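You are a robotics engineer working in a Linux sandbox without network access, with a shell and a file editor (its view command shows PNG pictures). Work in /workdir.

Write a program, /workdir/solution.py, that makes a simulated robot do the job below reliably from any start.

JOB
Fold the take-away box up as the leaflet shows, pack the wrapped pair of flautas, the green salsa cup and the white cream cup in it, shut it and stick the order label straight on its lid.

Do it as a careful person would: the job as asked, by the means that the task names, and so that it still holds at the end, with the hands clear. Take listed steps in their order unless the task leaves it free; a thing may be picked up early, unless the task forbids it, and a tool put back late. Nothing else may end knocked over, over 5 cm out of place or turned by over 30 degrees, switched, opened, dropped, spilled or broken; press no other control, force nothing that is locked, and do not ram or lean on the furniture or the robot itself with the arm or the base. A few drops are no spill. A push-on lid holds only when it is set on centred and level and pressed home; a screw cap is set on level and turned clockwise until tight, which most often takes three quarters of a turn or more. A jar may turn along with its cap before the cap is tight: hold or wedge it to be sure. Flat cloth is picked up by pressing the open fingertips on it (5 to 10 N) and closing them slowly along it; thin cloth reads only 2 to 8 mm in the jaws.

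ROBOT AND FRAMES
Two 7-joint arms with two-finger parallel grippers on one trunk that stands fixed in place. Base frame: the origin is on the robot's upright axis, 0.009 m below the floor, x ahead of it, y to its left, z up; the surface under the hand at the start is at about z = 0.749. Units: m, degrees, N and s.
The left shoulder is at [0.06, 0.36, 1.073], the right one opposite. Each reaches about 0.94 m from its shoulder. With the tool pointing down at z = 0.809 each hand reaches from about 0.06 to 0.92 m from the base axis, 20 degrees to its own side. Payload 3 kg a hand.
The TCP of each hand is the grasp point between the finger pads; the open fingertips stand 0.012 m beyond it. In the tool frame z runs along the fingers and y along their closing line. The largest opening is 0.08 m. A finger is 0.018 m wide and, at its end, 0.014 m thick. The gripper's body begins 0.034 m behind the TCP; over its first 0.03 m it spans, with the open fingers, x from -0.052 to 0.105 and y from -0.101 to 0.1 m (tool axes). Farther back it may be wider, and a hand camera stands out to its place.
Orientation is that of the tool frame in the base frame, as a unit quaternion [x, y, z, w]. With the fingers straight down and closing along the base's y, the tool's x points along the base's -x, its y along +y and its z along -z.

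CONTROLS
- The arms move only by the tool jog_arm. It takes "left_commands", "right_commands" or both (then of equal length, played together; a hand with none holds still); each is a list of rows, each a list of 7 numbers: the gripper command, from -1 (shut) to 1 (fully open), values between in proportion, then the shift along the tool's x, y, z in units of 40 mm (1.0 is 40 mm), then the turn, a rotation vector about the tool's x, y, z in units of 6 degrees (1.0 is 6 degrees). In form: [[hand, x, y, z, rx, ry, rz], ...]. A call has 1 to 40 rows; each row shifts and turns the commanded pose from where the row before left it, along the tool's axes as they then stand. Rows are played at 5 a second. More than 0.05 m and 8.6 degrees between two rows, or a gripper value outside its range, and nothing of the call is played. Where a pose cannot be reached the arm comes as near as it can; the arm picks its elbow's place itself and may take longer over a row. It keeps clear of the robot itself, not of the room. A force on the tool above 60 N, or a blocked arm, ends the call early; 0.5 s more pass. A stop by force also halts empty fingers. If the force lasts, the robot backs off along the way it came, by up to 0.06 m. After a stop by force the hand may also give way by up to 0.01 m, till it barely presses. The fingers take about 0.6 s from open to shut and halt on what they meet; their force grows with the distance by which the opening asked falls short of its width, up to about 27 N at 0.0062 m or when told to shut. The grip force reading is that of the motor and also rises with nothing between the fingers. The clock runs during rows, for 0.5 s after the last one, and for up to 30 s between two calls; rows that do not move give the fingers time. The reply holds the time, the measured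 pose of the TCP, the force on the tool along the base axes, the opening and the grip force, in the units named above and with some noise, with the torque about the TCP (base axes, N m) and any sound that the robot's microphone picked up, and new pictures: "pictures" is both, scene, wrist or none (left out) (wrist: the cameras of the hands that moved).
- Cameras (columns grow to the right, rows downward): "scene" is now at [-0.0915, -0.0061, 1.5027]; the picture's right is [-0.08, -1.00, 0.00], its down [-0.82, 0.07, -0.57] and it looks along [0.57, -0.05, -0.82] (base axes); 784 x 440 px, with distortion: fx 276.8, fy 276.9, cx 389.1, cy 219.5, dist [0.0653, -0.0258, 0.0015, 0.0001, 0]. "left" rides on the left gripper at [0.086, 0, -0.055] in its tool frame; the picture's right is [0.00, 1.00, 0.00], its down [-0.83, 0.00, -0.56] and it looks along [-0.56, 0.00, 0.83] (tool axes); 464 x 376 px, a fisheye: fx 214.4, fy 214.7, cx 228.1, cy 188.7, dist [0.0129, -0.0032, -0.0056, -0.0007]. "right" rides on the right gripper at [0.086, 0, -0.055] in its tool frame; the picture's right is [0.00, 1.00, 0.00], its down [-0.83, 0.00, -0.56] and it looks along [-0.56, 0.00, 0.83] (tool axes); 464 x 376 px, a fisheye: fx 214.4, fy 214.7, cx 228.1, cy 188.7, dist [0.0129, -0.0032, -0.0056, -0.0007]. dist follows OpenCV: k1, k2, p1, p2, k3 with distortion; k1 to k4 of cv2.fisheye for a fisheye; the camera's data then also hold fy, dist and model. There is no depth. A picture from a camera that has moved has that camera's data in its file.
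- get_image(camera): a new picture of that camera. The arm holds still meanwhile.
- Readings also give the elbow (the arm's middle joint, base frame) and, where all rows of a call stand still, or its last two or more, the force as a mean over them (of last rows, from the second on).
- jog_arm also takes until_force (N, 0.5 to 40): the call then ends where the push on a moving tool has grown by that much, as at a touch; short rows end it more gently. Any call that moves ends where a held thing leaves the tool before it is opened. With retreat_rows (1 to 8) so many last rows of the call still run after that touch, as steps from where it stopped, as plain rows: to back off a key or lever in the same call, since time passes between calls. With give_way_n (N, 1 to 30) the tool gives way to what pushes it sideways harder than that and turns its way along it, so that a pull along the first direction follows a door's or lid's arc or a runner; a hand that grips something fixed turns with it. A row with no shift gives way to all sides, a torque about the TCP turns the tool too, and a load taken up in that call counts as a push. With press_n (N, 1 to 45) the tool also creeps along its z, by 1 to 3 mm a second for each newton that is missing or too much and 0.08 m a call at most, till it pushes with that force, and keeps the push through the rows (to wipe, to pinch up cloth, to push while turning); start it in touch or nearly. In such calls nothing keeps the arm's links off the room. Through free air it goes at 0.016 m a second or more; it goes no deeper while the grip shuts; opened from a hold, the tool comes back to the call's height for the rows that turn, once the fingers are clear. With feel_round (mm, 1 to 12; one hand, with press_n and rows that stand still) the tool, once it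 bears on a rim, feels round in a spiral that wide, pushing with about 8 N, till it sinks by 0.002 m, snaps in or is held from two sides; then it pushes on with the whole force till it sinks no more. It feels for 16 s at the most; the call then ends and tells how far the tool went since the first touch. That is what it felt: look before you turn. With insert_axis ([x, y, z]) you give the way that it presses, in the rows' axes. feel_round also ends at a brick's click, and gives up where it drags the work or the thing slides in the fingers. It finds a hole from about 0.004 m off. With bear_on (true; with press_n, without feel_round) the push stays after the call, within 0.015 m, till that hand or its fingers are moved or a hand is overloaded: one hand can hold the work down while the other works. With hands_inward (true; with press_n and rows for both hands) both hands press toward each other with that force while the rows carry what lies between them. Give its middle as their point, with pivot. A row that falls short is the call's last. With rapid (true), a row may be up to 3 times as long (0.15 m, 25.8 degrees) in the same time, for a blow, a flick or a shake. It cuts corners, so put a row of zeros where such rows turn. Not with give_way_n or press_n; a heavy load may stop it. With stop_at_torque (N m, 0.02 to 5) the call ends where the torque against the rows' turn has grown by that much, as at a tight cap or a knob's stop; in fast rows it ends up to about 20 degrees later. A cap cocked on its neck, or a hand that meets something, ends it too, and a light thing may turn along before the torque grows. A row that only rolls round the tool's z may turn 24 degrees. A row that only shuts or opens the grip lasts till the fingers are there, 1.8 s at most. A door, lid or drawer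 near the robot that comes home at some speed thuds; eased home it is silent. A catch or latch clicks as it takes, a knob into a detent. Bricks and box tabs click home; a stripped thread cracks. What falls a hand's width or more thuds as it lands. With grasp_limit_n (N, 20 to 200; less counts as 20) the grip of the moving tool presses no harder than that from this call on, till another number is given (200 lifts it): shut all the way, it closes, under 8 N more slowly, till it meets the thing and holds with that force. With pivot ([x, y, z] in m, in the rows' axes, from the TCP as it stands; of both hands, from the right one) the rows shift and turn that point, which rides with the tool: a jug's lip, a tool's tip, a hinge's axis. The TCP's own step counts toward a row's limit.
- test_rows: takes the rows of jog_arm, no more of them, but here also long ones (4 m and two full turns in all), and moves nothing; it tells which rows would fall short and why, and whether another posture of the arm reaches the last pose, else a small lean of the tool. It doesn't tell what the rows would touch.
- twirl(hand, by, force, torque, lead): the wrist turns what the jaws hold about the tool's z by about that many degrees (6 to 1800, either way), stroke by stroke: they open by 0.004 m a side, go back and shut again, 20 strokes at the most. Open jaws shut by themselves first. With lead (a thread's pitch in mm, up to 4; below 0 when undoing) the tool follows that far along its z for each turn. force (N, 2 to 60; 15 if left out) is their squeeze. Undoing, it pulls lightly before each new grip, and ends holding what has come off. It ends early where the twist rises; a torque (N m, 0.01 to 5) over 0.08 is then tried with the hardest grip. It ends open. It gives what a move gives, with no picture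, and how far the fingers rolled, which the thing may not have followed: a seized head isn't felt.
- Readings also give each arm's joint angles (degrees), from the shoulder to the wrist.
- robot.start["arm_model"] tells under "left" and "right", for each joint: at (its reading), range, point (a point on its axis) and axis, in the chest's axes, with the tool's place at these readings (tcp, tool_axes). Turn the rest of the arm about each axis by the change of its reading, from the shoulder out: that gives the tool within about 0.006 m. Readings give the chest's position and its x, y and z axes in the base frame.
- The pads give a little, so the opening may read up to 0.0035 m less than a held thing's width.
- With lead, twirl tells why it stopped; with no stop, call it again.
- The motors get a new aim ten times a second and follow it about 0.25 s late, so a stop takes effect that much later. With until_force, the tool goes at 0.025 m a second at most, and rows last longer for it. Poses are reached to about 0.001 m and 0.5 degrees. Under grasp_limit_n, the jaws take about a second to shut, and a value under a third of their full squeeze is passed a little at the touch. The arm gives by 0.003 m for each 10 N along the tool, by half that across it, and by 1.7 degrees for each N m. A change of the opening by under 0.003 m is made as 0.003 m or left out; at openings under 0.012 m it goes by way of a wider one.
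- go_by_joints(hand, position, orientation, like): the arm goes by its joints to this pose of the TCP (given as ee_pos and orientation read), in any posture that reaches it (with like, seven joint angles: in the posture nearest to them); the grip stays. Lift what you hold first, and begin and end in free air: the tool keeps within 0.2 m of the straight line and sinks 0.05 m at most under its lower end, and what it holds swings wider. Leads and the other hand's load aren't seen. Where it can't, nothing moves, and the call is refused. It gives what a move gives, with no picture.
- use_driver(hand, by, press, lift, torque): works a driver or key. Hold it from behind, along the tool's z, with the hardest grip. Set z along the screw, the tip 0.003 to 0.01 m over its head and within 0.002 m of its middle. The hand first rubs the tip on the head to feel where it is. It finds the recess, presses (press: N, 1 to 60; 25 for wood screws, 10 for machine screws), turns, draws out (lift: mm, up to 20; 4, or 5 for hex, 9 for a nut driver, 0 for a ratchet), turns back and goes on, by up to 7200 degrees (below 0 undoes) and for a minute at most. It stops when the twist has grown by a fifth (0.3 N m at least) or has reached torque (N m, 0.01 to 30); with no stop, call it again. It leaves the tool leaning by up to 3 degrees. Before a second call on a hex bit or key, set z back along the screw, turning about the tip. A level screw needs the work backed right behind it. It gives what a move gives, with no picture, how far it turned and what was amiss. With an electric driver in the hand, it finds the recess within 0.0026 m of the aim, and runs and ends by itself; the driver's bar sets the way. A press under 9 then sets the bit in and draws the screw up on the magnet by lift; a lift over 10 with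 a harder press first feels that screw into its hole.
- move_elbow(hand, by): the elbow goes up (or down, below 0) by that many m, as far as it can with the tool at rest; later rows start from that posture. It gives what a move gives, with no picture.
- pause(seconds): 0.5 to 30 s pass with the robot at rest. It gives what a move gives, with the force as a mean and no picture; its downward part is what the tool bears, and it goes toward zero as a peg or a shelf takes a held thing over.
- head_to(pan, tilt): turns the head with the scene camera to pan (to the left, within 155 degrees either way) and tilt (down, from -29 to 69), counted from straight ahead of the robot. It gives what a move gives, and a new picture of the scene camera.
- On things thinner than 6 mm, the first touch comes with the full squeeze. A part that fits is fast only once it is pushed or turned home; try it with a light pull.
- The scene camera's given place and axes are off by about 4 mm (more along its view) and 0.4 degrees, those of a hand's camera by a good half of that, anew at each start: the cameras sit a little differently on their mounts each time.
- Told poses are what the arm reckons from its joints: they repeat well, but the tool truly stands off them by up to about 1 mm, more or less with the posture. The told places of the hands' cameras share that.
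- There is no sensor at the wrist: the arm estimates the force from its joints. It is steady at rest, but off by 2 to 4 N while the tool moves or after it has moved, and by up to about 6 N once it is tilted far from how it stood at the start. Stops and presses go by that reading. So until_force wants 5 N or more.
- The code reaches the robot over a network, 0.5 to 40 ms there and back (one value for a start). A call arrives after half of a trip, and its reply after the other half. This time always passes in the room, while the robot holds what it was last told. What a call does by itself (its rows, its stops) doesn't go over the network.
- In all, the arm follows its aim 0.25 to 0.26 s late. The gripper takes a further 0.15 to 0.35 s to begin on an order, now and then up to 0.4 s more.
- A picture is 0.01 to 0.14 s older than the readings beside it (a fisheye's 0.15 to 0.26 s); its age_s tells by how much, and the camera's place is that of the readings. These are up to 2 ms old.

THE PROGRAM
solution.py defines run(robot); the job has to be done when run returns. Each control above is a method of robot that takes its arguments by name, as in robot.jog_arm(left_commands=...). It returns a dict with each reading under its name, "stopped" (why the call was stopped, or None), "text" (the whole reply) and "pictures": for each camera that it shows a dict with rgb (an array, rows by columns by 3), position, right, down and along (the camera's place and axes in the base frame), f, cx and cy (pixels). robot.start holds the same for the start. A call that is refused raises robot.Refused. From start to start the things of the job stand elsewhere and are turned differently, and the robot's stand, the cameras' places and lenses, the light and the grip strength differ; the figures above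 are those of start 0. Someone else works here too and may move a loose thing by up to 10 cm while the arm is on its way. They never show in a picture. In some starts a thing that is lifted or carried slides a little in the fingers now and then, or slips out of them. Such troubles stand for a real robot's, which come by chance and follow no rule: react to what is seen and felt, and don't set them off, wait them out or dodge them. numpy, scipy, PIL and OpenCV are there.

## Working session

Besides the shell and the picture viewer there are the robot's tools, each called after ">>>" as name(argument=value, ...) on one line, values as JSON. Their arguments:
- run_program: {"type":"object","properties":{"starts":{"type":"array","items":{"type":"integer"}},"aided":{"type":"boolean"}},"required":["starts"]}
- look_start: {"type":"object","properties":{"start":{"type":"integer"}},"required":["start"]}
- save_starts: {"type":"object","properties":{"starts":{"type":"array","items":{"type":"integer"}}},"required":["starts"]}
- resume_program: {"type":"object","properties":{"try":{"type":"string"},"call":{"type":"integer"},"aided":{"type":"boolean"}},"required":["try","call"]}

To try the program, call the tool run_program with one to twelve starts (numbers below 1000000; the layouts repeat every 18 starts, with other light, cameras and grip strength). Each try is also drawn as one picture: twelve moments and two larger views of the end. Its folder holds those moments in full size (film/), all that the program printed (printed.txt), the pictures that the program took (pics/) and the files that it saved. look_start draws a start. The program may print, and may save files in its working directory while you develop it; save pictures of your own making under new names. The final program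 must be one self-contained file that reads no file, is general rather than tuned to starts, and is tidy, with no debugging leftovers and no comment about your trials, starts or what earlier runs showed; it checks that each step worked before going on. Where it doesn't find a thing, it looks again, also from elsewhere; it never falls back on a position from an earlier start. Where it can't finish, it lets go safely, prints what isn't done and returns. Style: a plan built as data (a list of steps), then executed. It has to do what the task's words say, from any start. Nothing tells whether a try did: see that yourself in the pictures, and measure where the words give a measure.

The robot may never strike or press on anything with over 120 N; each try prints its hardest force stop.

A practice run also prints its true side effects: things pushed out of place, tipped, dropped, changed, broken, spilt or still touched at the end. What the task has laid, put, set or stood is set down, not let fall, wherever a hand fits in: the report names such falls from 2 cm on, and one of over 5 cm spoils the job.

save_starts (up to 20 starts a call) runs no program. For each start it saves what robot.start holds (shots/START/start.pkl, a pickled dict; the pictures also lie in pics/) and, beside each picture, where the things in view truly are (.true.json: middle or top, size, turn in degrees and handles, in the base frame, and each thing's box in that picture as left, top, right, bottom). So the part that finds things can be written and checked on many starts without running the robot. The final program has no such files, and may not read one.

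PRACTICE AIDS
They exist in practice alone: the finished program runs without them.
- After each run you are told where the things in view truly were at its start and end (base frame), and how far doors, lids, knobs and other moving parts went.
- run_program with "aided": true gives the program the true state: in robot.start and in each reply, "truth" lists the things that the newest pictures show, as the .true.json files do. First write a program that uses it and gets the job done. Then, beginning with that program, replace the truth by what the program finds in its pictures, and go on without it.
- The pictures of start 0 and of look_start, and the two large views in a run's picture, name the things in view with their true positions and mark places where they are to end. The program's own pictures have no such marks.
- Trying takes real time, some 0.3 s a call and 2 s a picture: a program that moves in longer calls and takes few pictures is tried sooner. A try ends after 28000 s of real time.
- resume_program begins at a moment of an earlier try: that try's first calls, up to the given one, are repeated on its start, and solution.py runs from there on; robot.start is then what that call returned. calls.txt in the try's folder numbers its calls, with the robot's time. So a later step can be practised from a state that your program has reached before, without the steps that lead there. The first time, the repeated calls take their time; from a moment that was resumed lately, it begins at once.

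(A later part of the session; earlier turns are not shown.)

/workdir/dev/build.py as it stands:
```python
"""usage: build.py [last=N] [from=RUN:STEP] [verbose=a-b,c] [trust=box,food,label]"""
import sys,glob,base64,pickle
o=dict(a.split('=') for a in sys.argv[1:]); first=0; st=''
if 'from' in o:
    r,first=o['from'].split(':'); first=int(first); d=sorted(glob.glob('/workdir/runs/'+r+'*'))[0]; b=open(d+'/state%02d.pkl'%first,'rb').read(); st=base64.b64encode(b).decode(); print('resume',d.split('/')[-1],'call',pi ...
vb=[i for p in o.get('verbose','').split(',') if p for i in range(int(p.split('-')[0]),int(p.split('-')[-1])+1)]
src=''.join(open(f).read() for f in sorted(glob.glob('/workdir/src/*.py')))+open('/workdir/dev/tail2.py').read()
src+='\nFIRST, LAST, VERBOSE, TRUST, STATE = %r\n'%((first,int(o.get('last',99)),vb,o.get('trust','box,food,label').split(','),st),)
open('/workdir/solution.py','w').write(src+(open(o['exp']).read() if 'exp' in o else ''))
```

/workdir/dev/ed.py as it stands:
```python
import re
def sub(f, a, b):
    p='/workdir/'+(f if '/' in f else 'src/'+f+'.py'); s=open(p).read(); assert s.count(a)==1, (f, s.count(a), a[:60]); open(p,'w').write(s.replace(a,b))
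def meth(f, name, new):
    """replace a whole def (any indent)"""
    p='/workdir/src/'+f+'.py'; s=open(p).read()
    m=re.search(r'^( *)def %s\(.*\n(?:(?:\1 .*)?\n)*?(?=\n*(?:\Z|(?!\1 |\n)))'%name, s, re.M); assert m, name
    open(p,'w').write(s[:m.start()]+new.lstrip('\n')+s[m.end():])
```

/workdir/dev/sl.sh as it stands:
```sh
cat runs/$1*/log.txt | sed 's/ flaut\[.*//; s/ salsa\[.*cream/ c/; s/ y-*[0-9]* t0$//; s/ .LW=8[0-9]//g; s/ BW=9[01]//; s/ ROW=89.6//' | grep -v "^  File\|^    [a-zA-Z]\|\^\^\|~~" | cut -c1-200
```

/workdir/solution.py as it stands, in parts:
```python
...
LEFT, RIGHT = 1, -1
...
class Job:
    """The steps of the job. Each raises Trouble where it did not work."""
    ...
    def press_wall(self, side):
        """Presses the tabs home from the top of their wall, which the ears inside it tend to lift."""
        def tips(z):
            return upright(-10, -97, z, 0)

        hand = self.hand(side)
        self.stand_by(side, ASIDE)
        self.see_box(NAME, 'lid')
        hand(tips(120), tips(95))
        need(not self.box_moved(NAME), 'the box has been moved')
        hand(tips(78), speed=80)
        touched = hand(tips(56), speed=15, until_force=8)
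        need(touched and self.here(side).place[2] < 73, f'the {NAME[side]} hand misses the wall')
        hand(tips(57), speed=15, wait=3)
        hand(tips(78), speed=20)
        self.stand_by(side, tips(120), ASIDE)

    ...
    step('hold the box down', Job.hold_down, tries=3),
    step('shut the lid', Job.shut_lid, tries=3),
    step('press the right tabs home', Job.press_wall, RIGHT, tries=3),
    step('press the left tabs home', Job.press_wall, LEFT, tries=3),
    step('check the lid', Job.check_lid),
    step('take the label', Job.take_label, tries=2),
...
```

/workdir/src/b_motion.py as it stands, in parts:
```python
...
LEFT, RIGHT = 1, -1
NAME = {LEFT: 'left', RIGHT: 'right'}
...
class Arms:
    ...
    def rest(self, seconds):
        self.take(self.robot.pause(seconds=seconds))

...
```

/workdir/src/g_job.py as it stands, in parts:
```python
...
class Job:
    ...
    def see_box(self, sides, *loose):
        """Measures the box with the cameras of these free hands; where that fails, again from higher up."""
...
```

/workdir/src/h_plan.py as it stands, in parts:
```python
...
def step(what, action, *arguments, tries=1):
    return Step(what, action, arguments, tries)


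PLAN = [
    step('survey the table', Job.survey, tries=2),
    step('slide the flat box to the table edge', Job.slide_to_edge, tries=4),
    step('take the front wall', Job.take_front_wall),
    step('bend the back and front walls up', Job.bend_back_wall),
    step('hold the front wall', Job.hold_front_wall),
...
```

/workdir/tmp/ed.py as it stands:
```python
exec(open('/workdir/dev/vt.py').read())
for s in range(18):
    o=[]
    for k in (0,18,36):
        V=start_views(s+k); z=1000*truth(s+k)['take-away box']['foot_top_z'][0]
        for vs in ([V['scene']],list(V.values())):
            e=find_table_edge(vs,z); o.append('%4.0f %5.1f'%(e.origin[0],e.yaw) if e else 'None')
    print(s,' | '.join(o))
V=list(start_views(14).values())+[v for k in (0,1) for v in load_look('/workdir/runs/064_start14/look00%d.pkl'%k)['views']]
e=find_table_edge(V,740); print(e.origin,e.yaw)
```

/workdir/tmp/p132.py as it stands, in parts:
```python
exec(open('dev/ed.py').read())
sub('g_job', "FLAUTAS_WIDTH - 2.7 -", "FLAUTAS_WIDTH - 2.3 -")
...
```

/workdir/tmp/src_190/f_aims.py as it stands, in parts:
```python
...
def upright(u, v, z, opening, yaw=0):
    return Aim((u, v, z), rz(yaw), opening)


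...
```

>>> run_program(starts=[166,164], aided=true)

```text
start 166: the program ran to its end; ended at 774 s after 552 calls; force stops 0; side effects: order label is still touched; picture: runs/199_start166/film.png
truly, at the start (base frame, m): take-away box middle [0.425, -0.015, 0.746], turned -76.0 degrees; wrapped pair of flautas middle [0.558, 0.384, 0.766], turned -82.0 degrees; take-away box inside top [0.429, -0.014, 0.747], turned -76.0 degrees; green salsa cup middle [0.46, 0.411, 0.765], turned -82.0 degrees; white cream cup middle [0.47, 0.332, 0.765], turned -82.0 degrees; order label middle [0.485, -0.372, 0.819], turned -89.0 degrees; take-away box right back ear middle [0.544, -0.112, 0.746], turned to 0.0 degrees (shut 90.0, open 0.0); take-away box back wall middle [0.516, 0.007, 0.746], turned to -0.0 degrees (shut 90.0, open 0.0); take-away box right lid wing middle [0.632, -0.078, 0.746], turned to 0.0 degrees (shut 90.0, open 0.0); take-away box right outer wall middle [0.456, -0.141, 0.746], turned to 0.0 degrees (shut 90.0, open 0.0); take-away box lid middle [0.604, 0.029, 0.746], turned to -0.0 degrees (shut 90.0, open 0.0); take-away box right wall top middle [0.465, -0.175, 0.746], turned to 0.0 degrees (shut 90.0, open 0.0); take-away box right inner wall middle [0.473, -0.209, 0.746], turned to 0.0 degrees (shut 90.0, open 0.0); take-away box right front ear middle [0.365, -0.156, 0.746], turned to -0.0 degrees (shut 90.0, open 0.0); take-away box left back ear middle [0.485, 0.126, 0.746], turned to 0.0 degrees (shut 90.0, open 0.0); take-away box tuck flap middle [0.689, 0.05, 0.746], turned to -0.0 degrees (shut 90.0, open 0.0)
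truly, at the end (base frame, m): take-away box middle [0.465, 0.119, 0.746], turned -91.0 degrees; green salsa cup middle [0.443, 0.062, 0.76], turned -27.0 degrees; order label middle [0.476, 0.085, 0.849], turned -92.0 degrees; take-away box right wall top middle [0.464, 0.024, 0.81], turned to 74.3 degrees (shut 90.0, open 0.0); take-away box right lid wing middle [0.464, 0.032, 0.785], turned to 89.0 degrees (shut 90.0, open 0.0); take-away box right front ear middle [0.43, 0.025, 0.776], turned to 89.6 degrees (shut 90.0, open 0.0); take-away box right inner wall middle [0.464, 0.028, 0.779], turned to 104.8 degrees (shut 90.0, open 0.0); take-away box right outer wall middle [0.464, 0.021, 0.777], turned to 89.8 degrees (shut 90.0, open 0.0); take-away box lid middle [0.466, 0.119, 0.808], turned to 89.3 degrees (shut 90.0, open 0.0); take-away box tuck flap middle [0.406, 0.12, 0.78], turned to 90.3 degrees (shut 90.0, open 0.0); take-away box front wall middle [0.403, 0.12, 0.777], turned to 89.3 degrees (shut 90.0, open 0.0); take-away box back wall middle [0.526, 0.119, 0.777], turned to 90.8 degrees (shut 90.0, open 0.0); take-away box left wall top middle [0.466, 0.215, 0.809], turned to 91.1 degrees (shut 90.0, open 0.0); take-away box left inner wall middle [0.466, 0.211, 0.777], turned to 88.3 degrees (shut 90.0, open 0.0); take-away box left outer wall middle [0.466, 0.218, 0.777], turned to 89.6 degrees (shut 90.0, open 0.0); pink prep board middle [0.505, 0.377, 0.748], turned -82.0 degrees
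truly, parts that move: take-away box right back ear turns from 90 (shut) to 0 (open) degrees: 0 at the start, 0 to 130.3 on the way, 89.6 at the end; take-away box back wall turns from 90 (shut) to 0 (open) degrees: -0 at the start, -0 to 131 on the way, 90.8 at the end; take-away box right lid wing turns from 90 (shut) to 0 (open) degrees: 0 at the start, 0 to 145.4 on the way, 89 at the end; take-away box right outer wall turns from 90 (shut) to 0 (open) degrees: 0 at the start, 0 to 90.8 on the way, 89.8 at the end; take-away box lid turns from 90 (shut) to 0 (open) degrees: -0 at the start, -100.9 to 91.2 on the way, 89.3 at the end; take-away box right wall top turns from 90 (shut) to 0 (open) degrees: 0 at the start, 0 to 79.9 on the way, 74.3 at the end; take-away box right inner wall turns from 90 (shut) to 0 (open) degrees: 0 at the start, 0 to 120.8 on the way, 104.8 at the end; take-away box right front ear turns from 90 (shut) to 0 (open) degrees: -0 at the start, -0 to 138.7 on the way, 89.6 at the end

start 164: the program ran to its end; ended at 766 s after 530 calls; force stops 0; side effects: order label is still touched; picture: runs/199_start164/film.png
truly, at the start (base frame, m): take-away box middle [0.484, -0.249, 0.751], turned -120.0 degrees; wrapped pair of flautas middle [0.453, 0.158, 0.77], turned 64.0 degrees; take-away box inside top [0.487, -0.251, 0.753], turned -120.0 degrees; green salsa cup middle [0.526, 0.074, 0.769], turned 64.0 degrees; white cream cup middle [0.563, 0.151, 0.769], turned 64.0 degrees; order label middle [0.526, -0.589, 0.825], turned -68.0 degrees; take-away box right outer wall middle [0.418, -0.361, 0.751], turned to 0.0 degrees (shut 90.0, open 0.0); take-away box right wall top middle [0.4, -0.391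, 0.751], turned to 0.0 degrees (shut 90.0, open 0.0); take-away box right front ear middle [0.343, -0.308, 0.751], turned to -0.0 degrees (shut 90.0, open 0.0); take-away box right back ear middle [0.501, -0.401, 0.751], turned to 0.0 degrees (shut 90.0, open 0.0); take-away box right inner wall middle [0.383, -0.42, 0.751], turned to 0.0 degrees (shut 90.0, open 0.0); take-away box front wall middle [0.404, -0.202, 0.751], turned to 0.0 degrees (shut 90.0, open 0.0); take-away box back wall middle [0.564, -0.296, 0.751], turned to -0.0 degrees (shut 90.0, open 0.0); pink prep board middle [0.506, 0.132, 0.754], turned 64.0 degrees; take-away box right lid wing middle [0.588, -0.438, 0.751], turned to 0.0 degrees (shut 90.0, open 0.0); take-away box lid middle [0.643, -0.342, 0.751], turned to 0.0 degrees (shut 90.0, open 0.0)
truly, at the end (base frame, m): take-away box middle [0.449, -0.127, 0.751], turned -89.0 degrees; green salsa cup middle [0.431, -0.181, 0.765], turned 79.0 degrees; order label middle [0.46, -0.165, 0.855], turned -90.0 degrees; take-away box right wall top middle [0.45, -0.222, 0.814], turned to 93.4 degrees (shut 90.0, open 0.0); take-away box right lid wing middle [0.449, -0.215, 0.791], turned to 89.0 degrees (shut 90.0, open 0.0); take-away box right front ear middle [0.415, -0.223, 0.782], turned to 89.5 degrees (shut 90.0, open 0.0); take-away box right inner wall middle [0.45, -0.218, 0.783], turned to 85.9 degrees (shut 90.0, open 0.0); take-away box right outer wall middle [0.45, -0.226, 0.783], turned to 89.6 degrees (shut 90.0, open 0.0); take-away box lid middle [0.449, -0.127, 0.814], turned to 89.1 degrees (shut 90.0, open 0.0); take-away box tuck flap middle [0.39, -0.128, 0.786], turned to 90.5 degrees (shut 90.0, open 0.0);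 take-away box front wall middle [0.387, -0.128, 0.783], turned to 89.3 degrees (shut 90.0, open 0.0); take-away box back wall middle [0.51, -0.126, 0.783], turned to 91.0 degrees (shut 90.0, open 0.0); take-away box left wall top middle [0.448, -0.032, 0.815], turned to 86.8 degrees (shut 90.0, open 0.0); take-away box left lid wing middle [0.447, -0.04, 0.791], turned to 88.8 degrees (shut 90.0, open 0.0); take-away box left inner wall middle [0.448, -0.036, 0.784], turned to 92.7 degrees (shut 90.0, open 0.0); take-away box left outer wall middle [0.448, -0.029, 0.783], turned to 89.6 degrees (shut 90.0, open 0.0)
truly, parts that move: take-away box right outer wall turns from 90 (shut) to 0 (open) degrees: 0 at the start, 0 to 91 on the way, 89.6 at the end; take-away box right wall top turns from 90 (shut) to 0 (open) degrees: 0 at the start, 0 to 99.2 on the way, 93.4 at the end; take-away box right front ear turns from 90 (shut) to 0 (open) degrees: -0 at the start, -0 to 140.6 on the way, 89.5 at the end; take-away box right back ear turns from 90 (shut) to 0 (open) degrees: 0 at the start, 0 to 130.4 on the way, 89.6 at the end; take-away box right inner wall turns from 90 (shut) to 0 (open) degrees: 0 at the start, 0 to 100.3 on the way, 85.9 at the end; take-away box front wall turns from 90 (shut) to 0 (open) degrees: 0 at the start, -11.9 to 89.6 on the way, 89.3 at the end; take-away box back wall turns from 90 (shut) to 0 (open) degrees: -0 at the start, -0 to 131.2 on the way, 91 at the end; take-away box right lid wing turns from 90 (shut) to 0 (open) degrees: 0 at the start, 0 to 144.6 on the way, 89 at the end
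```

```bash
cd /workdir && for s in 166 164; do echo "--- $s"; grep -c "out of reach" runs/199_start$s/log.txt; sh dev/sl.sh 199_start$s | awk '/^== /{s=$2} /look/{w=""; for(i=1;i<=NF;i++) if($i~/^(RWT|LWT|BW)=/) w=w" "$i; if(s>7 && w!=o) printf "%s:%s; ", s, w; o=w}'; echo; done; sh dev/sl.sh 199_start166 | awk '/^== /{p=($2==24||$2==25||$2==37||$2==38)} p' | grep -v "look\|box \[" | cut -c1-130
```

```text
--- 166
1
9: BW=88 RWT=78; 10: BW=89 RWT=78; 11: BW=89 LWT=35 RWT=76; 14: LWT=92 RWT=75; 14: BW=89 LWT=92; 16: LWT=92; 18: RWT=75; 20: RWT=74; 22: RWT=73; 24: RWT=72; 25: RWT=77; 33: RWT=76; 35: RWT=74; 37: BW=93 RWT=74; 37: RWT=74; 38:; 39: RWT=74; 
--- 164
0
9: BW=89 RWT=87; 10: BW=88 RWT=87; 11: BW=86 LWT=39 RWT=81; 14: LWT=82 RWT=81; 14: BW=89 LWT=82; 16: LWT=82; 18: LWT=82 RWT=81; 18: RWT=81; 20: RWT=82; 22: LWT=82 RWT=82; 24: RWT=82; 25: LWT=82; 26:; 26: LWT=86; 27: LWT=86 RWT=93; 28: BW=89 LWT=86 RWT=93; 28: BW=89 RWT=93; 28: BW=89 LWT=86 RWT=93; 28: LWT=86 RWT=93; 30: RWT=93; 30: LWT=86 RWT=93; 31: BW=89 LWT=86 RWT=93; 31: LWT=86 RWT=93; 33: RWT=94; 35: RWT=93; 37: LWT=86 RWT=93; 37: RWT=93; 38: LWT=86 RWT=93; 38: LWT=86; 39: LWT=87 RWT=93; 40: RWT=93; 
== 24 press the right tabs home @233
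 t379 R[-20 -205 170] w80.0  :: box[0 0 1] y0 t0 L=-59 RIW=107 RWT=72 TF=69
 t382 R[-10 -97 95] w0.0  :: box[-1 0 1] y-0 t0 L=-59 RIW=107 RWT=72
 t384 R[-10 -97 78] w0.0  :: box[-1 0 1] y-0 t0 L=-59 RIW=107 RWT=72
 t386 R[-10 -97 56] d[0 0 12] w0.0 F[-1 -0 5] stopped in row 7 (right hand): TOUCH :: box[-1 1 1] y-0 t0 L=-59 RIW=107 RWT=72
 t388 R[-10 -97 57] d[1 1 10] w0.0 F[-3 -2 24]  :: box[0 1 1] y-0 t0 L=-59 RIW=104 RWT=77
 t390 R[-10 -97 78] w0.0  :: box[-2 0 1] y-0 t0 L=-59 RIW=102 RWT=77
 t391 R[-20 -205 170] w79.5  :: box[-2 0 1] y-0 t0 L=-59 RIW=102 RWT=77 TF=69
== 25 press the left tabs home @253
 t394 L[-20 205 170] w79.5  :: box[-2 0 1] y-0 t0 LIW=88 RIW=102 RWT=77
 t397 L[-10 97 95] w0.0  :: box[-2 1 1] y-0 t0 L=-59 LIW=88 RWT=77
 t400 L[-10 97 78] w0.0  :: box[-2 1 1] y-0 t0 L=-59 LIW=88 RWT=77
 t402 L[-10 97 56] d[0 -1 10] w0.0 stopped in row 7 (left hand): TOUCH :: box[-1 1 1] y-0 t0 L=-59 LIW=88 RWT=77
 t404 L[-10 97 57] d[1 -1 9] w0.0 F[-3 0 22]  :: box[0 1 1] y1 t0 L=-59 LIW=88 RWT=77
 t406 L[-10 97 78] w0.0  :: box[-1 2 1] y1 t0 L=-59 LIW=88 RWT=77
 t407 L[-20 205 170] w79.8  :: box[-1 2 1] y1 t0 LIW=88 RIW=102 RWT=77
== 37 press the right tabs home @493
 t711 R[-20 -205 170] w80.0  :: box[1 1 1] y-1 t0 BW=93 RIW=105 RWT=74
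 t714 R[-10 -97 95] w0.0  :: box[-0 1 1] y-0 t0 L=79 RIW=105 RWT=74 TF=98
 t716 R[-10 -97 78] w0.0  :: box[-0 1 1] y1 t0 L=81 RIW=105 RWT=74 TF=97
 t718 R[-10 -97 56] d[0 -0 12] w0.0 stopped in row 7 (right hand): TOUCH :: box[1 1 1] y1 t0 L=88 RIW=105 RWT=74
 t720 R[-10 -97 57] d[1 1 10] w0.0 F[-2 -3 21]  :: box[1 1 1] y1 t0 L=89 RIW=105 RWT=74
 t722 R[-10 -97 78] w0.0  :: box[-0 -0 1] y-0 t0 L=88 RIW=105 RWT=74 TF=92
 t724 R[-20 -205 170] w80.0  :: box[-0 -0 1] y-0 t0 BW=92 RIW=105 RWT=74
== 38 press the left tabs home @513
 t727 L[-20 205 170] w80.0  :: box[-0 -0 1] y-0 t0 LIW=88 RIW=105 RWT=74
 t730 L[-10 97 95] w0.0  :: box[-1 1 1] y-0 t0 L=88 LIW=88 TF=92
 t733 L[-10 97 78] w0.0  :: box[-1 1 1] y-0 t0 L=88 LIW=88 TF=92
 t735 L[-10 97 56] d[0 -0 10] w0.0 stopped in row 7 (left hand): TOUCH :: box[1 1 1] y-0 t0 L=89 LIW=88
 t737 L[-10 97 57] d[1 -0 9] w0.0 F[-4 1 24]  :: box[1 1 1] y-0 t0 L=89 LIW=88
 t739 L[-10 97 78] w0.0  :: box[-0 1 1] y-0 t0 L=89 LIW=88
 t740 L[-20 205 170] w80.0  :: box[-0 1 1] y-0 t0 LIW=88 RIW=105 RWT=74
```

```bash
cd /workdir && cat > tmp/exp166.py <<'EOF'

def probe(job):
    A, E = job.arms, job.eyes
    hand = job.hand(RIGHT)
    def tips(z): return upright(-10, -97, z, 0)
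    job.see_box(NAME, 'lid')
    hand(tips(120), tips(95)); hand(tips(78), speed=80)
    hand(tips(56), speed=15, until_force=8)
    for z in (57, 55, 53, 53, 51):
        hand(tips(z), speed=15, wait=5)
    hand(tips(78), speed=20)
    for _ in range(3):
        A.rest(20); hand(tips(78))
    hand(tips(68), speed=15)
    for z in (51, 49, 49):
        hand(tips(z), speed=15, wait=20)
    hand(tips(78), speed=20)
    for _ in range(3):
        A.rest(20); hand(tips(78))
PLAN[24] = step('probe', probe)
EOF
python dev/build.py from=199_start166:24 last=24 verbose=24 trust= exp=tmp/exp166.py
```

```text
resume 199_start166 call 233
```

>>> resume_program(try="199_start166", call=233, aided=true)

```text
start 166: the program ran to its end; ended at 542 s after 49 calls; force stops 0; side effects: none; picture: runs/200_start166/film.png
truly, at the start (base frame, m): take-away box middle [0.425, -0.015, 0.746], turned -76.0 degrees; wrapped pair of flautas middle [0.558, 0.384, 0.766], turned -82.0 degrees; take-away box inside top [0.429, -0.014, 0.747], turned -76.0 degrees; green salsa cup middle [0.46, 0.411, 0.765], turned -82.0 degrees; white cream cup middle [0.47, 0.332, 0.765], turned -82.0 degrees; order label middle [0.485, -0.372, 0.819], turned -89.0 degrees; take-away box right back ear middle [0.544, -0.112, 0.746], turned to 0.0 degrees (shut 90.0, open 0.0); take-away box back wall middle [0.516, 0.007, 0.746], turned to -0.0 degrees (shut 90.0, open 0.0); take-away box right lid wing middle [0.632, -0.078, 0.746], turned to 0.0 degrees (shut 90.0, open 0.0); take-away box right outer wall middle [0.456, -0.141, 0.746], turned to 0.0 degrees (shut 90.0, open 0.0); take-away box lid middle [0.604, 0.029, 0.746], turned to -0.0 degrees (shut 90.0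, open 0.0); take-away box right wall top middle [0.465, -0.175, 0.746], turned to 0.0 degrees (shut 90.0, open 0.0); take-away box right inner wall middle [0.473, -0.209, 0.746], turned to 0.0 degrees (shut 90.0, open 0.0); take-away box right front ear middle [0.365, -0.156, 0.746], turned to -0.0 degrees (shut 90.0, open 0.0); take-away box left back ear middle [0.485, 0.126, 0.746], turned to 0.0 degrees (shut 90.0, open 0.0); take-away box tuck flap middle [0.689, 0.05, 0.746], turned to -0.0 degrees (shut 90.0, open 0.0)
truly, at the end (base frame, m): take-away box middle [0.446, -0.023, 0.746], turned -89.0 degrees; wrapped pair of flautas middle [0.558, 0.384, 0.766], turned -82.0 degrees; take-away box inside top [0.45, -0.023, 0.747], turned -89.0 degrees; green salsa cup middle [0.46, 0.411, 0.765], turned -82.0 degrees; white cream cup middle [0.47, 0.332, 0.765], turned -82.0 degrees; order label middle [0.485, -0.372, 0.819], turned -89.0 degrees; take-away box right wall top middle [0.448, -0.118, 0.809], turned to 91.6 degrees (shut 90.0, open 0.0); take-away box right outer wall middle [0.448, -0.121, 0.777], turned to 89.6 degrees (shut 90.0, open 0.0); take-away box right inner wall middle [0.448, -0.114, 0.777], turned to 87.7 degrees (shut 90.0, open 0.0); take-away box right lid wing middle [0.549, -0.11, 0.86], turned to 85.4 degrees (shut 90.0, open 0.0); take-away box front wall middle [0.385, -0.024, 0.777], turned to 89.5 degrees (shut 90.0, open 0.0); take-away box left lid wing middle [0.546, 0.068, 0.86], turned to 86.2 degrees (shut 90.0, open 0.0); take-away box back wall middle [0.508, -0.022, 0.777], turned to 90.4 degrees (shut 90.0, open 0.0); take-away box lid middle [0.559, -0.021, 0.84], turned to -58.7 degrees (shut 90.0, open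 0.0); take-away box left wall top middle [0.445, 0.073, 0.809], turned to 91.0 degrees (shut 90.0, open 0.0); take-away box tuck flap middle [0.604, -0.02, 0.899], turned to 69.3 degrees (shut 90.0, open 0.0)
truly, parts that move: take-away box right back ear turns from 90 (shut) to 0 (open) degrees: 0 at the start, 0 to 130.3 on the way, 89.5 at the end; take-away box back wall turns from 90 (shut) to 0 (open) degrees: -0 at the start, -0 to 131 on the way, 90.4 at the end; take-away box right lid wing turns from 90 (shut) to 0 (open) degrees: 0 at the start, 0 to 145.4 on the way, 85.4 at the end; take-away box right outer wall turns from 90 (shut) to 0 (open) degrees: 0 at the start, 0 to 90.8 on the way, 89.6 at the end; take-away box lid turns from 90 (shut) to 0 (open) degrees: -0 at the start, -100.9 to 4.8 on the way, -58.7 at the end; take-away box right wall top turns from 90 (shut) to 0 (open) degrees: 0 at the start, 0 to 92.7 on the way, 91.6 at the end; take-away box right inner wall turns from 90 (shut) to 0 (open) degrees: 0 at the start, 0 to 120.8 on the way, 87.7 at the end; take-away box right front ear turns from 90 (shut) to 0 (open) degrees: -0 at the start, -0 to 138.7 on the way, 89.5 at the end
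```

```bash
cd /workdir && sh dev/sl.sh 200 | cut -c1-130
```

```text
== 24 probe @233
   look 0 left right box[0 0 1] y0 t0 L=-59 RIW=107 RWT=72 TF=69
   box [449 -21 0] moved 1 err [ 0.3 -0.1  0.1] L -57/-59
 t381 R[-10 -97 95] w0.0  :: box[-0 0 1] y-0 t0 L=-59 RIW=107 RWT=72
 t382 R[-10 -97 78] w0.0  :: box[-0 0 1] y-0 t0 L=-59 RIW=107 RWT=72
 t384 R[-10 -97 56] d[1 1 12] w0.0 stopped in row 7 (right hand): TOUCH :: box[-0 0 1] y1 t0 L=-59 RIW=107 RWT=72
 t386 R[-10 -97 57] d[1 1 9] w0.0 F[-2 -0 23]  :: box[-1 0 1] y1 t0 L=-59 RIW=96 RWT=84
 t388 R[-10 -97 55] d[1 1 11] w0.0 F[-3 -0 26]  :: box[-1 0 1] y1 t0 L=-59 RIW=94 RWT=87
 t390 R[-10 -97 53] d[1 1 13] w0.0 F[-5 -2 31]  :: box[-1 0 1] y1 t0 L=-59
 t391 R[-10 -97 53] d[1 1 13] w0.0 F[-5 -2 31]  :: box[-1 0 1] y1 t0 L=-59
 t393 R[-10 -97 51] d[1 2 15] w0.0 F[-6 -1 36]  :: box[-1 0 1] y1 t0 L=-59 RWT=92
 t395 R[-10 -97 78] w0.0  :: box[-3 -2 1] y1 t0 L=-59
 t416 R[-10 -97 78] w0.0  :: box[-3 -2 1] y1 t0 L=-59
 t438 R[-10 -97 78] w0.0  :: box[-3 -2 1] y1 t0 L=-59
 t459 R[-10 -97 78] w0.0  :: box[-3 -2 1] y1 t0 L=-59
 t460 R[-10 -97 68] w0.0  :: box[-3 -2 1] y1 t0 L=-59
 t466 R[-10 -97 51] d[2 1 15] w0.0 F[-5 -2 34]  :: box[-0 -1 1] y1 t0 L=-59 RWT=92
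 t471 R[-10 -97 49] d[2 2 17] w0.0 F[-6 -4 39]  :: box[-0 0 1] y1 t0 L=-59 RIW=88 RWT=93
 t476 R[-10 -97 49] d[2 2 17] w0.0 F[-5 -4 39]  :: box[-0 0 1] y1 t0 L=-59 RIW=88 RWT=93
 t478 R[-10 -97 78] w0.0  :: box[-3 -2 1] y1 t0 L=-59 RIW=88 RWT=92
 t499 R[-10 -97 78] w0.0  :: box[-3 -2 1] y1 t0 L=-59 RIW=88 RWT=92
 t520 R[-10 -97 78] w0.0  :: box[-3 -2 1] y1 t0 L=-59 RIW=88 RWT=92
 t542 R[-10 -97 78] w0.0  :: box[-3 -2 1] y1 t0 L=-59 RIW=88 RWT=92
END box[-3 -2 1] y1 t0 L=-59 RIW=88 RWT=92 TF=69
```

```bash
cd /workdir && python - <<'EOF'
exec(open('dev/ed.py').read())
sub('g_job', "hand(tips(57), speed=15, wait=3)", "hand(tips(52), speed=15, wait=8)")
sub('h_plan', """    step('shut the lid', Job.shut_lid, tries=3),
    step('press the right tabs home', Job.press_wall, RIGHT, tries=3),
    step('press the left tabs home', Job.press_wall, LEFT, tries=3),
""", """    step('shut the lid', Job.shut_lid, tries=3),
""")
EOF
cat src/*.py > solution.py && python -c "import ast;ast.parse(open('solution.py').read())" && rm -rf tmp/src_201 && cp -r src tmp/src_201; diff -r tmp/src_190 src | grep -c '^[<>]'
```

```text
37
```

>>> run_program(starts=[167,168,169,170,171,172,173,174,175,176,182,184])

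```text
start 167: the program ran to its end; ended at 787 s after 533 calls; force stops 0; side effects: none; picture: runs/201_start167/film.png
truly, at the start (base frame, m): take-away box middle [0.393, -0.104, 0.746], turned -121.0 degrees; wrapped pair of flautas middle [0.416, 0.273, 0.766], turned 8.0 degrees; take-away box inside top [0.396, -0.106, 0.748], turned -121.0 degrees; green salsa cup middle [0.389, 0.175, 0.766], turned 8.0 degrees; white cream cup middle [0.469, 0.186, 0.766], turned 8.0 degrees; order label middle [0.417, -0.53, 0.82], turned -77.0 degrees; take-away box right lid wing middle [0.495, -0.294, 0.746], turned to 0.0 degrees (shut 90.0, open 0.0); take-away box right back ear middle [0.408, -0.256, 0.746], turned to 0.0 degrees (shut 90.0, open 0.0); pink prep board middle [0.423, 0.22, 0.749], turned 8.0 degrees; take-away box lid middle [0.551, -0.199, 0.746], turned to -0.0 degrees (shut 90.0, open 0.0); take-away box back wall middle [0.473, -0.152, 0.746], turned to -0.0 degrees (shut 90.0, open 0.0); striped tortilla cloth middle [0.602, 0.394, 0.763], its own corners [[0.71, 0.364, 0.749], [0.654, 0.441, 0.752], [0.556, 0.364, 0.752], [0.64, 0.392, 0.767]], 19% lying open; take-away box right outer wall middle [0.326, -0.216, 0.746], turned to 0.0 degrees (shut 90.0, open 0.0); take-away box right wall top middle [0.308, -0.246, 0.746], turned to 0.0 degrees (shut 90.0, open 0.0); take-away box left inner wall middle [0.495, 0.067, 0.746], turned to 0.0 degrees (shut 90.0, open 0.0); take-away box right inner wall middle [0.29, -0.275, 0.746], turned to 0.0 degrees (shut 90.0, open 0.0)
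truly, at the end (base frame, m): order label middle [0.456, -0.058, 0.809], turned -90.0 degrees; take-away box right wall top middle [0.456, -0.117, 0.809], turned to 90.8 degrees (shut 90.0, open 0.0); take-away box lid middle [0.457, -0.022, 0.807], turned to 91.5 degrees (shut 90.0, open 0.0); take-away box left wall top middle [0.456, 0.074, 0.809], turned to 90.7 degrees (shut 90.0, open 0.0); take-away box back wall middle [0.517, -0.022, 0.778], turned to 90.7 degrees (shut 90.0, open 0.0); take-away box right outer wall middle [0.456, -0.12, 0.778], turned to 89.6 degrees (shut 90.0, open 0.0); take-away box right lid wing middle [0.457, -0.109, 0.784], turned to 89.0 degrees (shut 90.0, open 0.0); take-away box right inner wall middle [0.456, -0.113, 0.778], turned to 88.6 degrees (shut 90.0, open 0.0); take-away box left inner wall middle [0.456, 0.07, 0.778], turned to 88.6 degrees (shut 90.0, open 0.0); take-away box left outer wall middle [0.456, 0.077, 0.778], turned to 89.6 degrees (shut 90.0, open 0.0); take-away box tuck flap middle [0.397, -0.022, 0.777], turned to 88.1 degrees (shut 90.0, open 0.0); take-away box front wall middle [0.394, -0.022, 0.778], turned to 89.4 degrees (shut 90.0, open 0.0); pink prep board middle [0.424, 0.219, 0.749], turned 8.0 degrees; label feeder middle [0.443, -0.524, 0.782], turned -77.0 degrees; box leaflet middle [0.874, -0.152, 0.877], turned -81.0 degrees; striped tortilla cloth middle [0.602, 0.394, 0.763], its own corners [[0.71, 0.364, 0.749], [0.654, 0.441, 0.752], [0.556, 0.364, 0.752], [0.64, 0.392, 0.767]], 19% lying open
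truly, parts that move: take-away box right lid wing turns from 90 (shut) to 0 (open) degrees: 0 at the start, 0 to 143.7 on the way, 89 at the end; take-away box right back ear turns from 90 (shut) to 0 (open) degrees: 0 at the start, 0 to 129.9 on the way, 89.5 at the end; take-away box lid turns from 90 (shut) to 0 (open) degrees: -0 at the start, -100.8 to 91.5 on the way, 91.5 at the end; take-away box back wall turns from 90 (shut) to 0 (open) degrees: -0 at the start, -0 to 135.2 on the way, 90.7 at the end; take-away box right outer wall turns from 90 (shut) to 0 (open) degrees: 0 at the start, 0 to 90.6 on the way, 89.6 at the end; take-away box right wall top turns from 90 (shut) to 0 (open) degrees: 0 at the start, 0 to 99.3 on the way, 90.8 at the end; take-away box left inner wall turns from 90 (shut) to 0 (open) degrees: 0 at the start, 0 to 109.2 on the way, 88.6 at the end; take-away box right inner wall turns from 90 (shut) to 0 (open) degrees: 0 at the start, 0 to 116.7 on the way, 88.6 at the end
The box is folded, packed, shut and labelled.

start 168: the program ran to its end; ended at 776 s after 538 calls; force stops 0; side effects: none; picture: runs/201_start168/film.png
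truly, at the start (base frame, m): take-away box middle [0.438, -0.119, 0.732], turned -45.0 degrees; wrapped pair of flautas middle [0.424, 0.421, 0.753], turned -25.0 degrees; take-away box inside top [0.44, -0.116, 0.734], turned -45.0 degrees; green salsa cup middle [0.351, 0.355, 0.752], turned -25.0 degrees; white cream cup middle [0.421, 0.323, 0.752], turned -25.0 degrees; order label middle [0.381, -0.426, 0.806], turned -105.0 degrees; striped tortilla cloth middle [0.652, 0.457, 0.749], its own corners [[0.755, 0.413, 0.735], [0.709, 0.497, 0.738], [0.602, 0.433, 0.739], [0.689, 0.45, 0.753]], 19% lying open; take-away box back wall middle [0.503, -0.052, 0.732], turned to -0.0 degrees (shut 90.0, open 0.0); take-away box right outer wall middle [0.53, -0.21, 0.732], turned to 0.0 degrees (shut 90.0, open 0.0); take-away box right back ear middle [0.589, -0.139, 0.732], turned to 0.0 degrees (shut 90.0, open 0.0); pink prep board middle [0.402, 0.374, 0.735], turned -25.0 degrees; take-away box right wall top middle [0.555, -0.234, 0.732], turned to 0.0 degrees (shut 90.0, open 0.0); take-away box front wall middle [0.373, -0.185, 0.732], turned to 0.0 degrees (shut 90.0, open 0.0); take-away box right front ear middle [0.461, -0.27, 0.732], turned to -0.0 degrees (shut 90.0, open 0.0); take-away box right inner wall middle [0.58, -0.258, 0.732], turned to 0.0 degrees (shut 90.0, open 0.0); take-away box lid middle [0.567, 0.013, 0.732], turned to 0.0 degrees (shut 90.0, open 0.0)
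truly, at the end (base frame, m): order label middle [0.433, 0.033, 0.795], turned -90.0 degrees; take-away box right wall top middle [0.433, -0.026, 0.795], turned to 92.2 degrees (shut 90.0, open 0.0); take-away box lid middle [0.433, 0.07, 0.793], turned to 91.5 degrees (shut 90.0, open 0.0); take-away box left wall top middle [0.432, 0.165, 0.795], turned to 92.4 degrees (shut 90.0, open 0.0); take-away box back wall middle [0.493, 0.07, 0.764], turned to 90.7 degrees (shut 90.0, open 0.0); take-away box right outer wall middle [0.433, -0.029, 0.764], turned to 89.6 degrees (shut 90.0, open 0.0); take-away box right lid wing middle [0.434, -0.018, 0.77], turned to 89.0 degrees (shut 90.0, open 0.0); take-away box right inner wall middle [0.433, -0.022, 0.764], turned to 87.2 degrees (shut 90.0, open 0.0); take-away box left inner wall middle [0.432, 0.161, 0.764], turned to 87.0 degrees (shut 90.0, open 0.0); take-away box left outer wall middle [0.432, 0.168, 0.764], turned to 89.6 degrees (shut 90.0, open 0.0); take-away box tuck flap middle [0.374, 0.069, 0.763], turned to 88.1 degrees (shut 90.0, open 0.0); take-away box front wall middle [0.37, 0.069, 0.764], turned to 89.4 degrees (shut 90.0, open 0.0); label feeder middle [0.407, -0.433, 0.768], turned -104.0 degrees; pink prep board middle [0.403, 0.374, 0.735], turned -25.0 degrees; box leaflet middle [0.855, -0.06, 0.864], turned -82.0 degrees; striped tortilla cloth middle [0.652, 0.457, 0.749], its own corners [[0.755, 0.413, 0.735], [0.709, 0.497, 0.738], [0.602, 0.433, 0.739], [0.689, 0.45, 0.753]], 19% lying open
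truly, parts that move: take-away box back wall turns from 90 (shut) to 0 (open) degrees: -0 at the start, -0 to 134.5 on the way, 90.7 at the end; take-away box right outer wall turns from 90 (shut) to 0 (open) degrees: 0 at the start, 0 to 90.8 on the way, 89.6 at the end; take-away box right back ear turns from 90 (shut) to 0 (open) degrees: 0 at the start, 0 to 129 on the way, 89.5 at the end; take-away box right wall top turns from 90 (shut) to 0 (open) degrees: 0 at the start, 0 to 99.2 on the way, 92.2 at the end; take-away box front wall turns from 90 (shut) to 0 (open) degrees: 0 at the start, -13.6 to 90.1 on the way, 89.4 at the end; take-away box right front ear turns from 90 (shut) to 0 (open) degrees: -0 at the start, -0.2 to 141.3 on the way, 89.5 at the end; take-away box right inner wall turns from 90 (shut) to 0 (open) degrees: 0 at the start, 0 to 110.6 on the way, 87.2 at the end; take-away box lid turns from 90 (shut) to 0 (open) degrees: 0 at the start, -99.9 to 91.5 on the way, 91.5 at the end
The box is folded, packed, shut and labelled.

start 169: the program ran to its end; ended at 808 s after 559 calls; force stops 0; side effects: none; picture: runs/201_start169/film.png
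truly, at the start (base frame, m): take-away box middle [0.571, -0.103, 0.742], turned -148.0 degrees; wrapped pair of flautas middle [0.519, 0.273, 0.761], turned 2.0 degrees; take-away box inside top [0.573, -0.106, 0.743], turned -148.0 degrees; green salsa cup middle [0.48, 0.174, 0.761], turned 2.0 degrees; white cream cup middle [0.565, 0.177, 0.761], turned 2.0 degrees; order label middle [0.439, -0.562, 0.815], turned -115.0 degrees; take-away box right back ear middle [0.515, -0.245, 0.742], turned to 0.0 degrees (shut 90.0, open 0.0); take-away box right lid wing middle [0.574, -0.318, 0.742], turned to 0.0 degrees (shut 90.0, open 0.0); take-away box right wall top middle [0.431, -0.189, 0.742], turned to 0.0 degrees (shut 90.0, open 0.0); take-away box right inner wall middle [0.401, -0.207, 0.742], turned to 0.0 degrees (shut 90.0, open 0.0); take-away box right outer wall middle [0.46, -0.171, 0.742], turned to 0.0 degrees (shut 90.0, open 0.0); take-away box back wall middle [0.62, -0.182, 0.742], turned to -0.0 degrees (shut 90.0, open 0.0); take-away box lid middle [0.668, -0.26, 0.742], turned to 0.0 degrees (shut 90.0, open 0.0); pink prep board middle [0.521, 0.217, 0.744], turned 2.0 degrees; take-away box tuck flap middle [0.714, -0.335, 0.742], turned to -0.0 degrees (shut 90.0, open 0.0); take-away box left front ear middle [0.627, 0.04, 0.742], turned to -0.0 degrees (shut 90.0, open 0.0)
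truly, at the end (base frame, m): order label middle [0.481, -0.059, 0.804], turned -89.0 degrees; take-away box right wall top middle [0.48, -0.118, 0.805], turned to 89.9 degrees (shut 90.0, open 0.0); take-away box lid middle [0.479, -0.023, 0.802], turned to 91.5 degrees (shut 90.0, open 0.0); take-away box left wall top middle [0.476, 0.072, 0.805], turned to 90.3 degrees (shut 90.0, open 0.0); take-away box back wall middle [0.539, -0.022, 0.773], turned to 90.7 degrees (shut 90.0, open 0.0); take-away box right outer wall middle [0.48, -0.122, 0.773], turned to 89.6 degrees (shut 90.0, open 0.0); take-away box right lid wing middle [0.481, -0.11, 0.779], turned to 89.1 degrees (shut 90.0, open 0.0); take-away box right inner wall middle [0.48, -0.114, 0.774], turned to 89.5 degrees (shut 90.0, open 0.0); take-away box left inner wall middle [0.476, 0.068, 0.774], turned to 89.1 degrees (shut 90.0, open 0.0); take-away box left outer wall middle [0.476, 0.075, 0.773], turned to 89.6 degrees (shut 90.0, open 0.0); take-away box tuck flap middle [0.419, -0.024, 0.772], turned to 88.1 degrees (shut 90.0, open 0.0); take-away box front wall middle [0.416, -0.024, 0.773], turned to 89.4 degrees (shut 90.0, open 0.0); pink prep board middle [0.522, 0.216, 0.744], turned 2.0 degrees; label feeder middle [0.462, -0.573, 0.778], turned -115.0 degrees; striped tortilla cloth middle [0.804, 0.313, 0.758], its own corners [[0.905, 0.265, 0.744], [0.863, 0.35, 0.747], [0.753, 0.291, 0.748], [0.841, 0.305, 0.763]], 19% lying open
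truly, parts that move: take-away box right back ear turns from 90 (shut) to 0 (open) degrees: 0 at the start, 0 to 132.4 on the way, 89.5 at the end; take-away box right lid wing turns from 90 (shut) to 0 (open) degrees: 0 at the start, 0 to 146.2 on the way, 89.1 at the end; take-away box right wall top turns from 90 (shut) to 0 (open) degrees: 0 at the start, 0 to 99.4 on the way, 89.9 at the end; take-away box right inner wall turns from 90 (shut) to 0 (open) degrees: 0 at the start, 0 to 118.8 on the way, 89.5 at the end; take-away box right outer wall turns from 90 (shut) to 0 (open) degrees: 0 at the start, 0 to 90.7 on the way, 89.6 at the end; take-away box back wall turns from 90 (shut) to 0 (open) degrees: -0 at the start, -0 to 136.4 on the way, 90.7 at the end; take-away box lid turns from 90 (shut) to 0 (open) degrees: 0 at the start, -99.4 to 91.5 on the way, 91.5 at the end; take-away box tuck flap turns from 90 (shut) to 0 (open) degrees: -0 at the start, -0 to 124.2 on the way, 88.1 at the end
The box is folded, packed, shut and labelled.

start 170: the program ran to its end; ended at 782 s after 533 calls; force stops 0; side effects: none; picture: runs/201_start170/film.png
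truly, at the start (base frame, m): take-away box middle [0.448, -0.156, 0.75], turned -39.0 degrees; wrapped pair of flautas middle [0.579, 0.287, 0.77], turned -91.0 degrees; take-away box inside top [0.45, -0.153, 0.752], turned -39.0 degrees; green salsa cup middle [0.479, 0.327, 0.769], turned -91.0 degrees; white cream cup middle [0.479, 0.25, 0.769], turned -91.0 degrees; order label middle [0.404, -0.467, 0.824], turned -87.0 degrees; take-away box right inner wall middle [0.604, -0.281, 0.75], turned to 0.0 degrees (shut 90.0, open 0.0); take-away box right wall top middle [0.577, -0.259, 0.75], turned to 0.0 degrees (shut 90.0, open 0.0); take-away box right back ear middle [0.601, -0.161, 0.75], turned to 0.0 degrees (shut 90.0, open 0.0); take-away box right outer wall middle [0.55, -0.238, 0.75], turned to 0.0 degrees (shut 90.0, open 0.0); box leaflet middle [0.877, -0.166, 0.882], turned -100.0 degrees; take-away box right lid wing middle [0.65, -0.08, 0.75], turned to 0.0 degrees (shut 90.0, open 0.0); take-away box right front ear middle [0.486, -0.304, 0.75], turned to -0.0 degrees (shut 90.0, open 0.0); take-away box back wall middle [0.506, -0.084, 0.75], turned to -0.0 degrees (shut 90.0, open 0.0); pink prep board middle [0.521, 0.288, 0.753], turned -91.0 degrees; take-away box left lid wing middle [0.477, 0.057, 0.75], turned to 0.0 degrees (shut 90.0, open 0.0)
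truly, at the end (base frame, m): order label middle [0.449, -0.01, 0.813], turned -90.0 degrees; take-away box right wall top middle [0.449, -0.07, 0.813], turned to 90.8 degrees (shut 90.0, open 0.0); take-away box lid middle [0.45, 0.025, 0.811], turned to 91.5 degrees (shut 90.0, open 0.0); take-away box left wall top middle [0.449, 0.12, 0.813], turned to 91.5 degrees (shut 90.0, open 0.0); take-away box back wall middle [0.51, 0.025, 0.782], turned to 90.7 degrees (shut 90.0, open 0.0); take-away box right outer wall middle [0.449, -0.074, 0.782], turned to 89.6 degrees (shut 90.0, open 0.0); take-away box right lid wing middle [0.45, -0.062, 0.788], turned to 89.0 degrees (shut 90.0, open 0.0); take-away box right inner wall middle [0.449, -0.066, 0.782], turned to 88.6 degrees (shut 90.0, open 0.0); take-away box left inner wall middle [0.449, 0.116, 0.782], turned to 87.9 degrees (shut 90.0, open 0.0); take-away box left outer wall middle [0.449, 0.124, 0.782], turned to 89.6 degrees (shut 90.0, open 0.0); take-away box tuck flap middle [0.39, 0.025, 0.781], turned to 88.1 degrees (shut 90.0, open 0.0); take-away box front wall middle [0.387, 0.025, 0.782], turned to 89.4 degrees (shut 90.0, open 0.0); pink prep board middle [0.521, 0.288, 0.753], turned -91.0 degrees; label feeder middle [0.43, -0.466, 0.786], turned -87.0 degrees; box leaflet middle [0.877, -0.166, 0.882], turned -100.0 degrees
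truly, parts that move: take-away box right inner wall turns from 90 (shut) to 0 (open) degrees: 0 at the start, 0 to 114.4 on the way, 88.6 at the end; take-away box right wall top turns from 90 (shut) to 0 (open) degrees: 0 at the start, 0 to 99.3 on the way, 90.8 at the end; take-away box right back ear turns from 90 (shut) to 0 (open) degrees: 0 at the start, 0 to 130.1 on the way, 89.5 at the end; take-away box right outer wall turns from 90 (shut) to 0 (open) degrees: 0 at the start, 0 to 90.7 on the way, 89.6 at the end; take-away box right lid wing turns from 90 (shut) to 0 (open) degrees: 0 at the start, 0 to 145.4 on the way, 89 at the end; take-away box right front ear turns from 90 (shut) to 0 (open) degrees: -0 at the start, -0 to 139.9 on the way, 89.5 at the end; take-away box back wall turns from 90 (shut) to 0 (open) degrees: -0 at the start, -0 to 134.8 on the way, 90.7 at the end; take-away box left lid wing turns from 90 (shut) to 0 (open) degrees: 0 at the start, -3.9 to 144.3 on the way, 89 at the end
The box is folded, packed, shut and labelled.

start 171: the program ran to its end; ended at 784 s after 528 calls; force stops 0; side effects: none; picture: runs/201_start171/film.png
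truly, at the start (base frame, m): take-away box middle [0.531, 0.013, 0.749], turned -56.0 degrees; wrapped pair of flautas middle [0.447, 0.337, 0.768], turned 107.0 degrees; take-away box inside top [0.534, 0.015, 0.75], turned -56.0 degrees; green salsa cup middle [0.552, 0.327, 0.767], turned 107.0 degrees; white cream cup middle [0.53, 0.402, 0.767], turned 107.0 degrees; order label middle [0.5, -0.428, 0.822], turned -59.0 degrees; pink prep board middle [0.501, 0.353, 0.751], turned 107.0 degrees; striped tortilla cloth middle [0.671, 0.526, 0.765], its own corners [[0.779, 0.495, 0.751], [0.724, 0.573, 0.754], [0.625, 0.497, 0.755], [0.709, 0.524, 0.77]], 19% lying open; take-away box right outer wall middle [0.603, -0.095, 0.749], turned to 0.0 degrees (shut 90.0, open 0.0); take-away box right wall top middle [0.622, -0.124, 0.749], turned to 0.0 degrees (shut 90.0, open 0.0); take-away box right front ear middle [0.522, -0.14, 0.749], turned to -0.0 degrees (shut 90.0, open 0.0); take-away box right inner wall middle [0.641, -0.153, 0.749], turned to 0.0 degrees (shut 90.0, open 0.0); take-away box right back ear middle [0.675, -0.038, 0.749], turned to 0.0 degrees (shut 90.0, open 0.0); take-away box left lid wing middle [0.624, 0.208, 0.749], turned to 0.0 degrees (shut 90.0, open 0.0); take-away box front wall middle [0.454, -0.038, 0.749], turned to 0.0 degrees (shut 90.0, open 0.0); take-away box left back ear middle [0.54, 0.166, 0.749], turned to 0.0 degrees (shut 90.0, open 0.0)
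truly, at the end (base frame, m): order label middle [0.451, 0.009, 0.811], turned -89.0 degrees; take-away box right wall top middle [0.451, -0.052, 0.812], turned to 90.9 degrees (shut 90.0, open 0.0); take-away box lid middle [0.45, 0.043, 0.809], turned to 91.5 degrees (shut 90.0, open 0.0); take-away box left wall top middle [0.448, 0.138, 0.812], turned to 92.9 degrees (shut 90.0, open 0.0); take-away box back wall middle [0.51, 0.044, 0.78], turned to 90.7 degrees (shut 90.0, open 0.0); take-away box right outer wall middle [0.451, -0.056, 0.781], turned to 89.6 degrees (shut 90.0, open 0.0); take-away box right lid wing middle [0.452, -0.045, 0.786], turned to 89.1 degrees (shut 90.0, open 0.0); take-away box right inner wall middle [0.451, -0.049, 0.781], turned to 88.5 degrees (shut 90.0, open 0.0); take-away box left inner wall middle [0.448, 0.134, 0.78], turned to 86.5 degrees (shut 90.0, open 0.0); take-away box left outer wall middle [0.447, 0.141, 0.781], turned to 89.6 degrees (shut 90.0, open 0.0); take-away box tuck flap middle [0.391, 0.042, 0.779], turned to 88.1 degrees (shut 90.0, open 0.0); take-away box front wall middle [0.387, 0.042, 0.78], turned to 89.4 degrees (shut 90.0, open 0.0); label feeder middle [0.523, -0.415, 0.785], turned -59.0 degrees; pink prep board middle [0.501, 0.353, 0.751], turned 107.0 degrees; box leaflet middle [0.896, -0.093, 0.88], turned -101.0 degrees
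truly, parts that move: take-away box right outer wall turns from 90 (shut) to 0 (open) degrees: 0 at the start, 0 to 91 on the way, 89.6 at the end; take-away box right wall top turns from 90 (shut) to 0 (open) degrees: 0 at the start, 0 to 99 on the way, 90.9 at the end; take-away box right front ear turns from 90 (shut) to 0 (open) degrees: -0 at the start, -0 to 142.1 on the way, 89.5 at the end; take-away box right inner wall turns from 90 (shut) to 0 (open) degrees: 0 at the start, 0 to 109.8 on the way, 88.5 at the end; take-away box right back ear turns from 90 (shut) to 0 (open) degrees: 0 at the start, 0 to 131.2 on the way, 89.5 at the end; take-away box left lid wing turns from 90 (shut) to 0 (open) degrees: 0 at the start, -3.4 to 145.3 on the way, 89 at the end; take-away box front wall turns from 90 (shut) to 0 (open) degrees: 0 at the start, -14.4 to 89.8 on the way, 89.4 at the end; take-away box left back ear turns from 90 (shut) to 0 (open) degrees: 0 at the start, 0 to 135.2 on the way, 89.6 at the end
The box is folded, packed, shut and labelled.

start 172: the program ran to its end; ended at 780 s after 536 calls; force stops 0; side effects: none; picture: runs/201_start172/film.png
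truly, at the start (base frame, m): take-away box middle [0.503, -0.11, 0.74], turned -121.0 degrees; wrapped pair of flautas middle [0.575, 0.247, 0.759], turned -94.0 degrees; take-away box inside top [0.506, -0.112, 0.742], turned -121.0 degrees; green salsa cup middle [0.479, 0.291, 0.758], turned -94.0 degrees; white cream cup middle [0.474, 0.216, 0.758], turned -94.0 degrees; order label middle [0.492, -0.474, 0.814], turned -126.0 degrees; take-away box lid middle [0.661, -0.206, 0.74], turned to -0.0 degrees (shut 90.0, open 0.0); take-away box right lid wing middle [0.604, -0.3, 0.74], turned to 0.0 degrees (shut 90.0, open 0.0); take-away box back wall middle [0.583, -0.158, 0.74], turned to -0.0 degrees (shut 90.0, open 0.0); take-away box right back ear middle [0.518, -0.262, 0.74], turned to 0.0 degrees (shut 90.0, open 0.0); take-away box tuck flap middle [0.735, -0.251, 0.74], turned to -0.0 degrees (shut 90.0, open 0.0); take-away box left lid wing middle [0.719, -0.112, 0.74], turned to 0.0 degrees (shut 90.0, open 0.0); take-away box left back ear middle [0.645, -0.053, 0.74], turned to 0.0 degrees (shut 90.0, open 0.0); take-away box right outer wall middle [0.435, -0.22, 0.74], turned to 0.0 degrees (shut 90.0, open 0.0); take-away box right wall top middle [0.417, -0.25, 0.74], turned to 0.0 degrees (shut 90.0, open 0.0); pink prep board middle [0.518, 0.251, 0.743], turned -94.0 degrees
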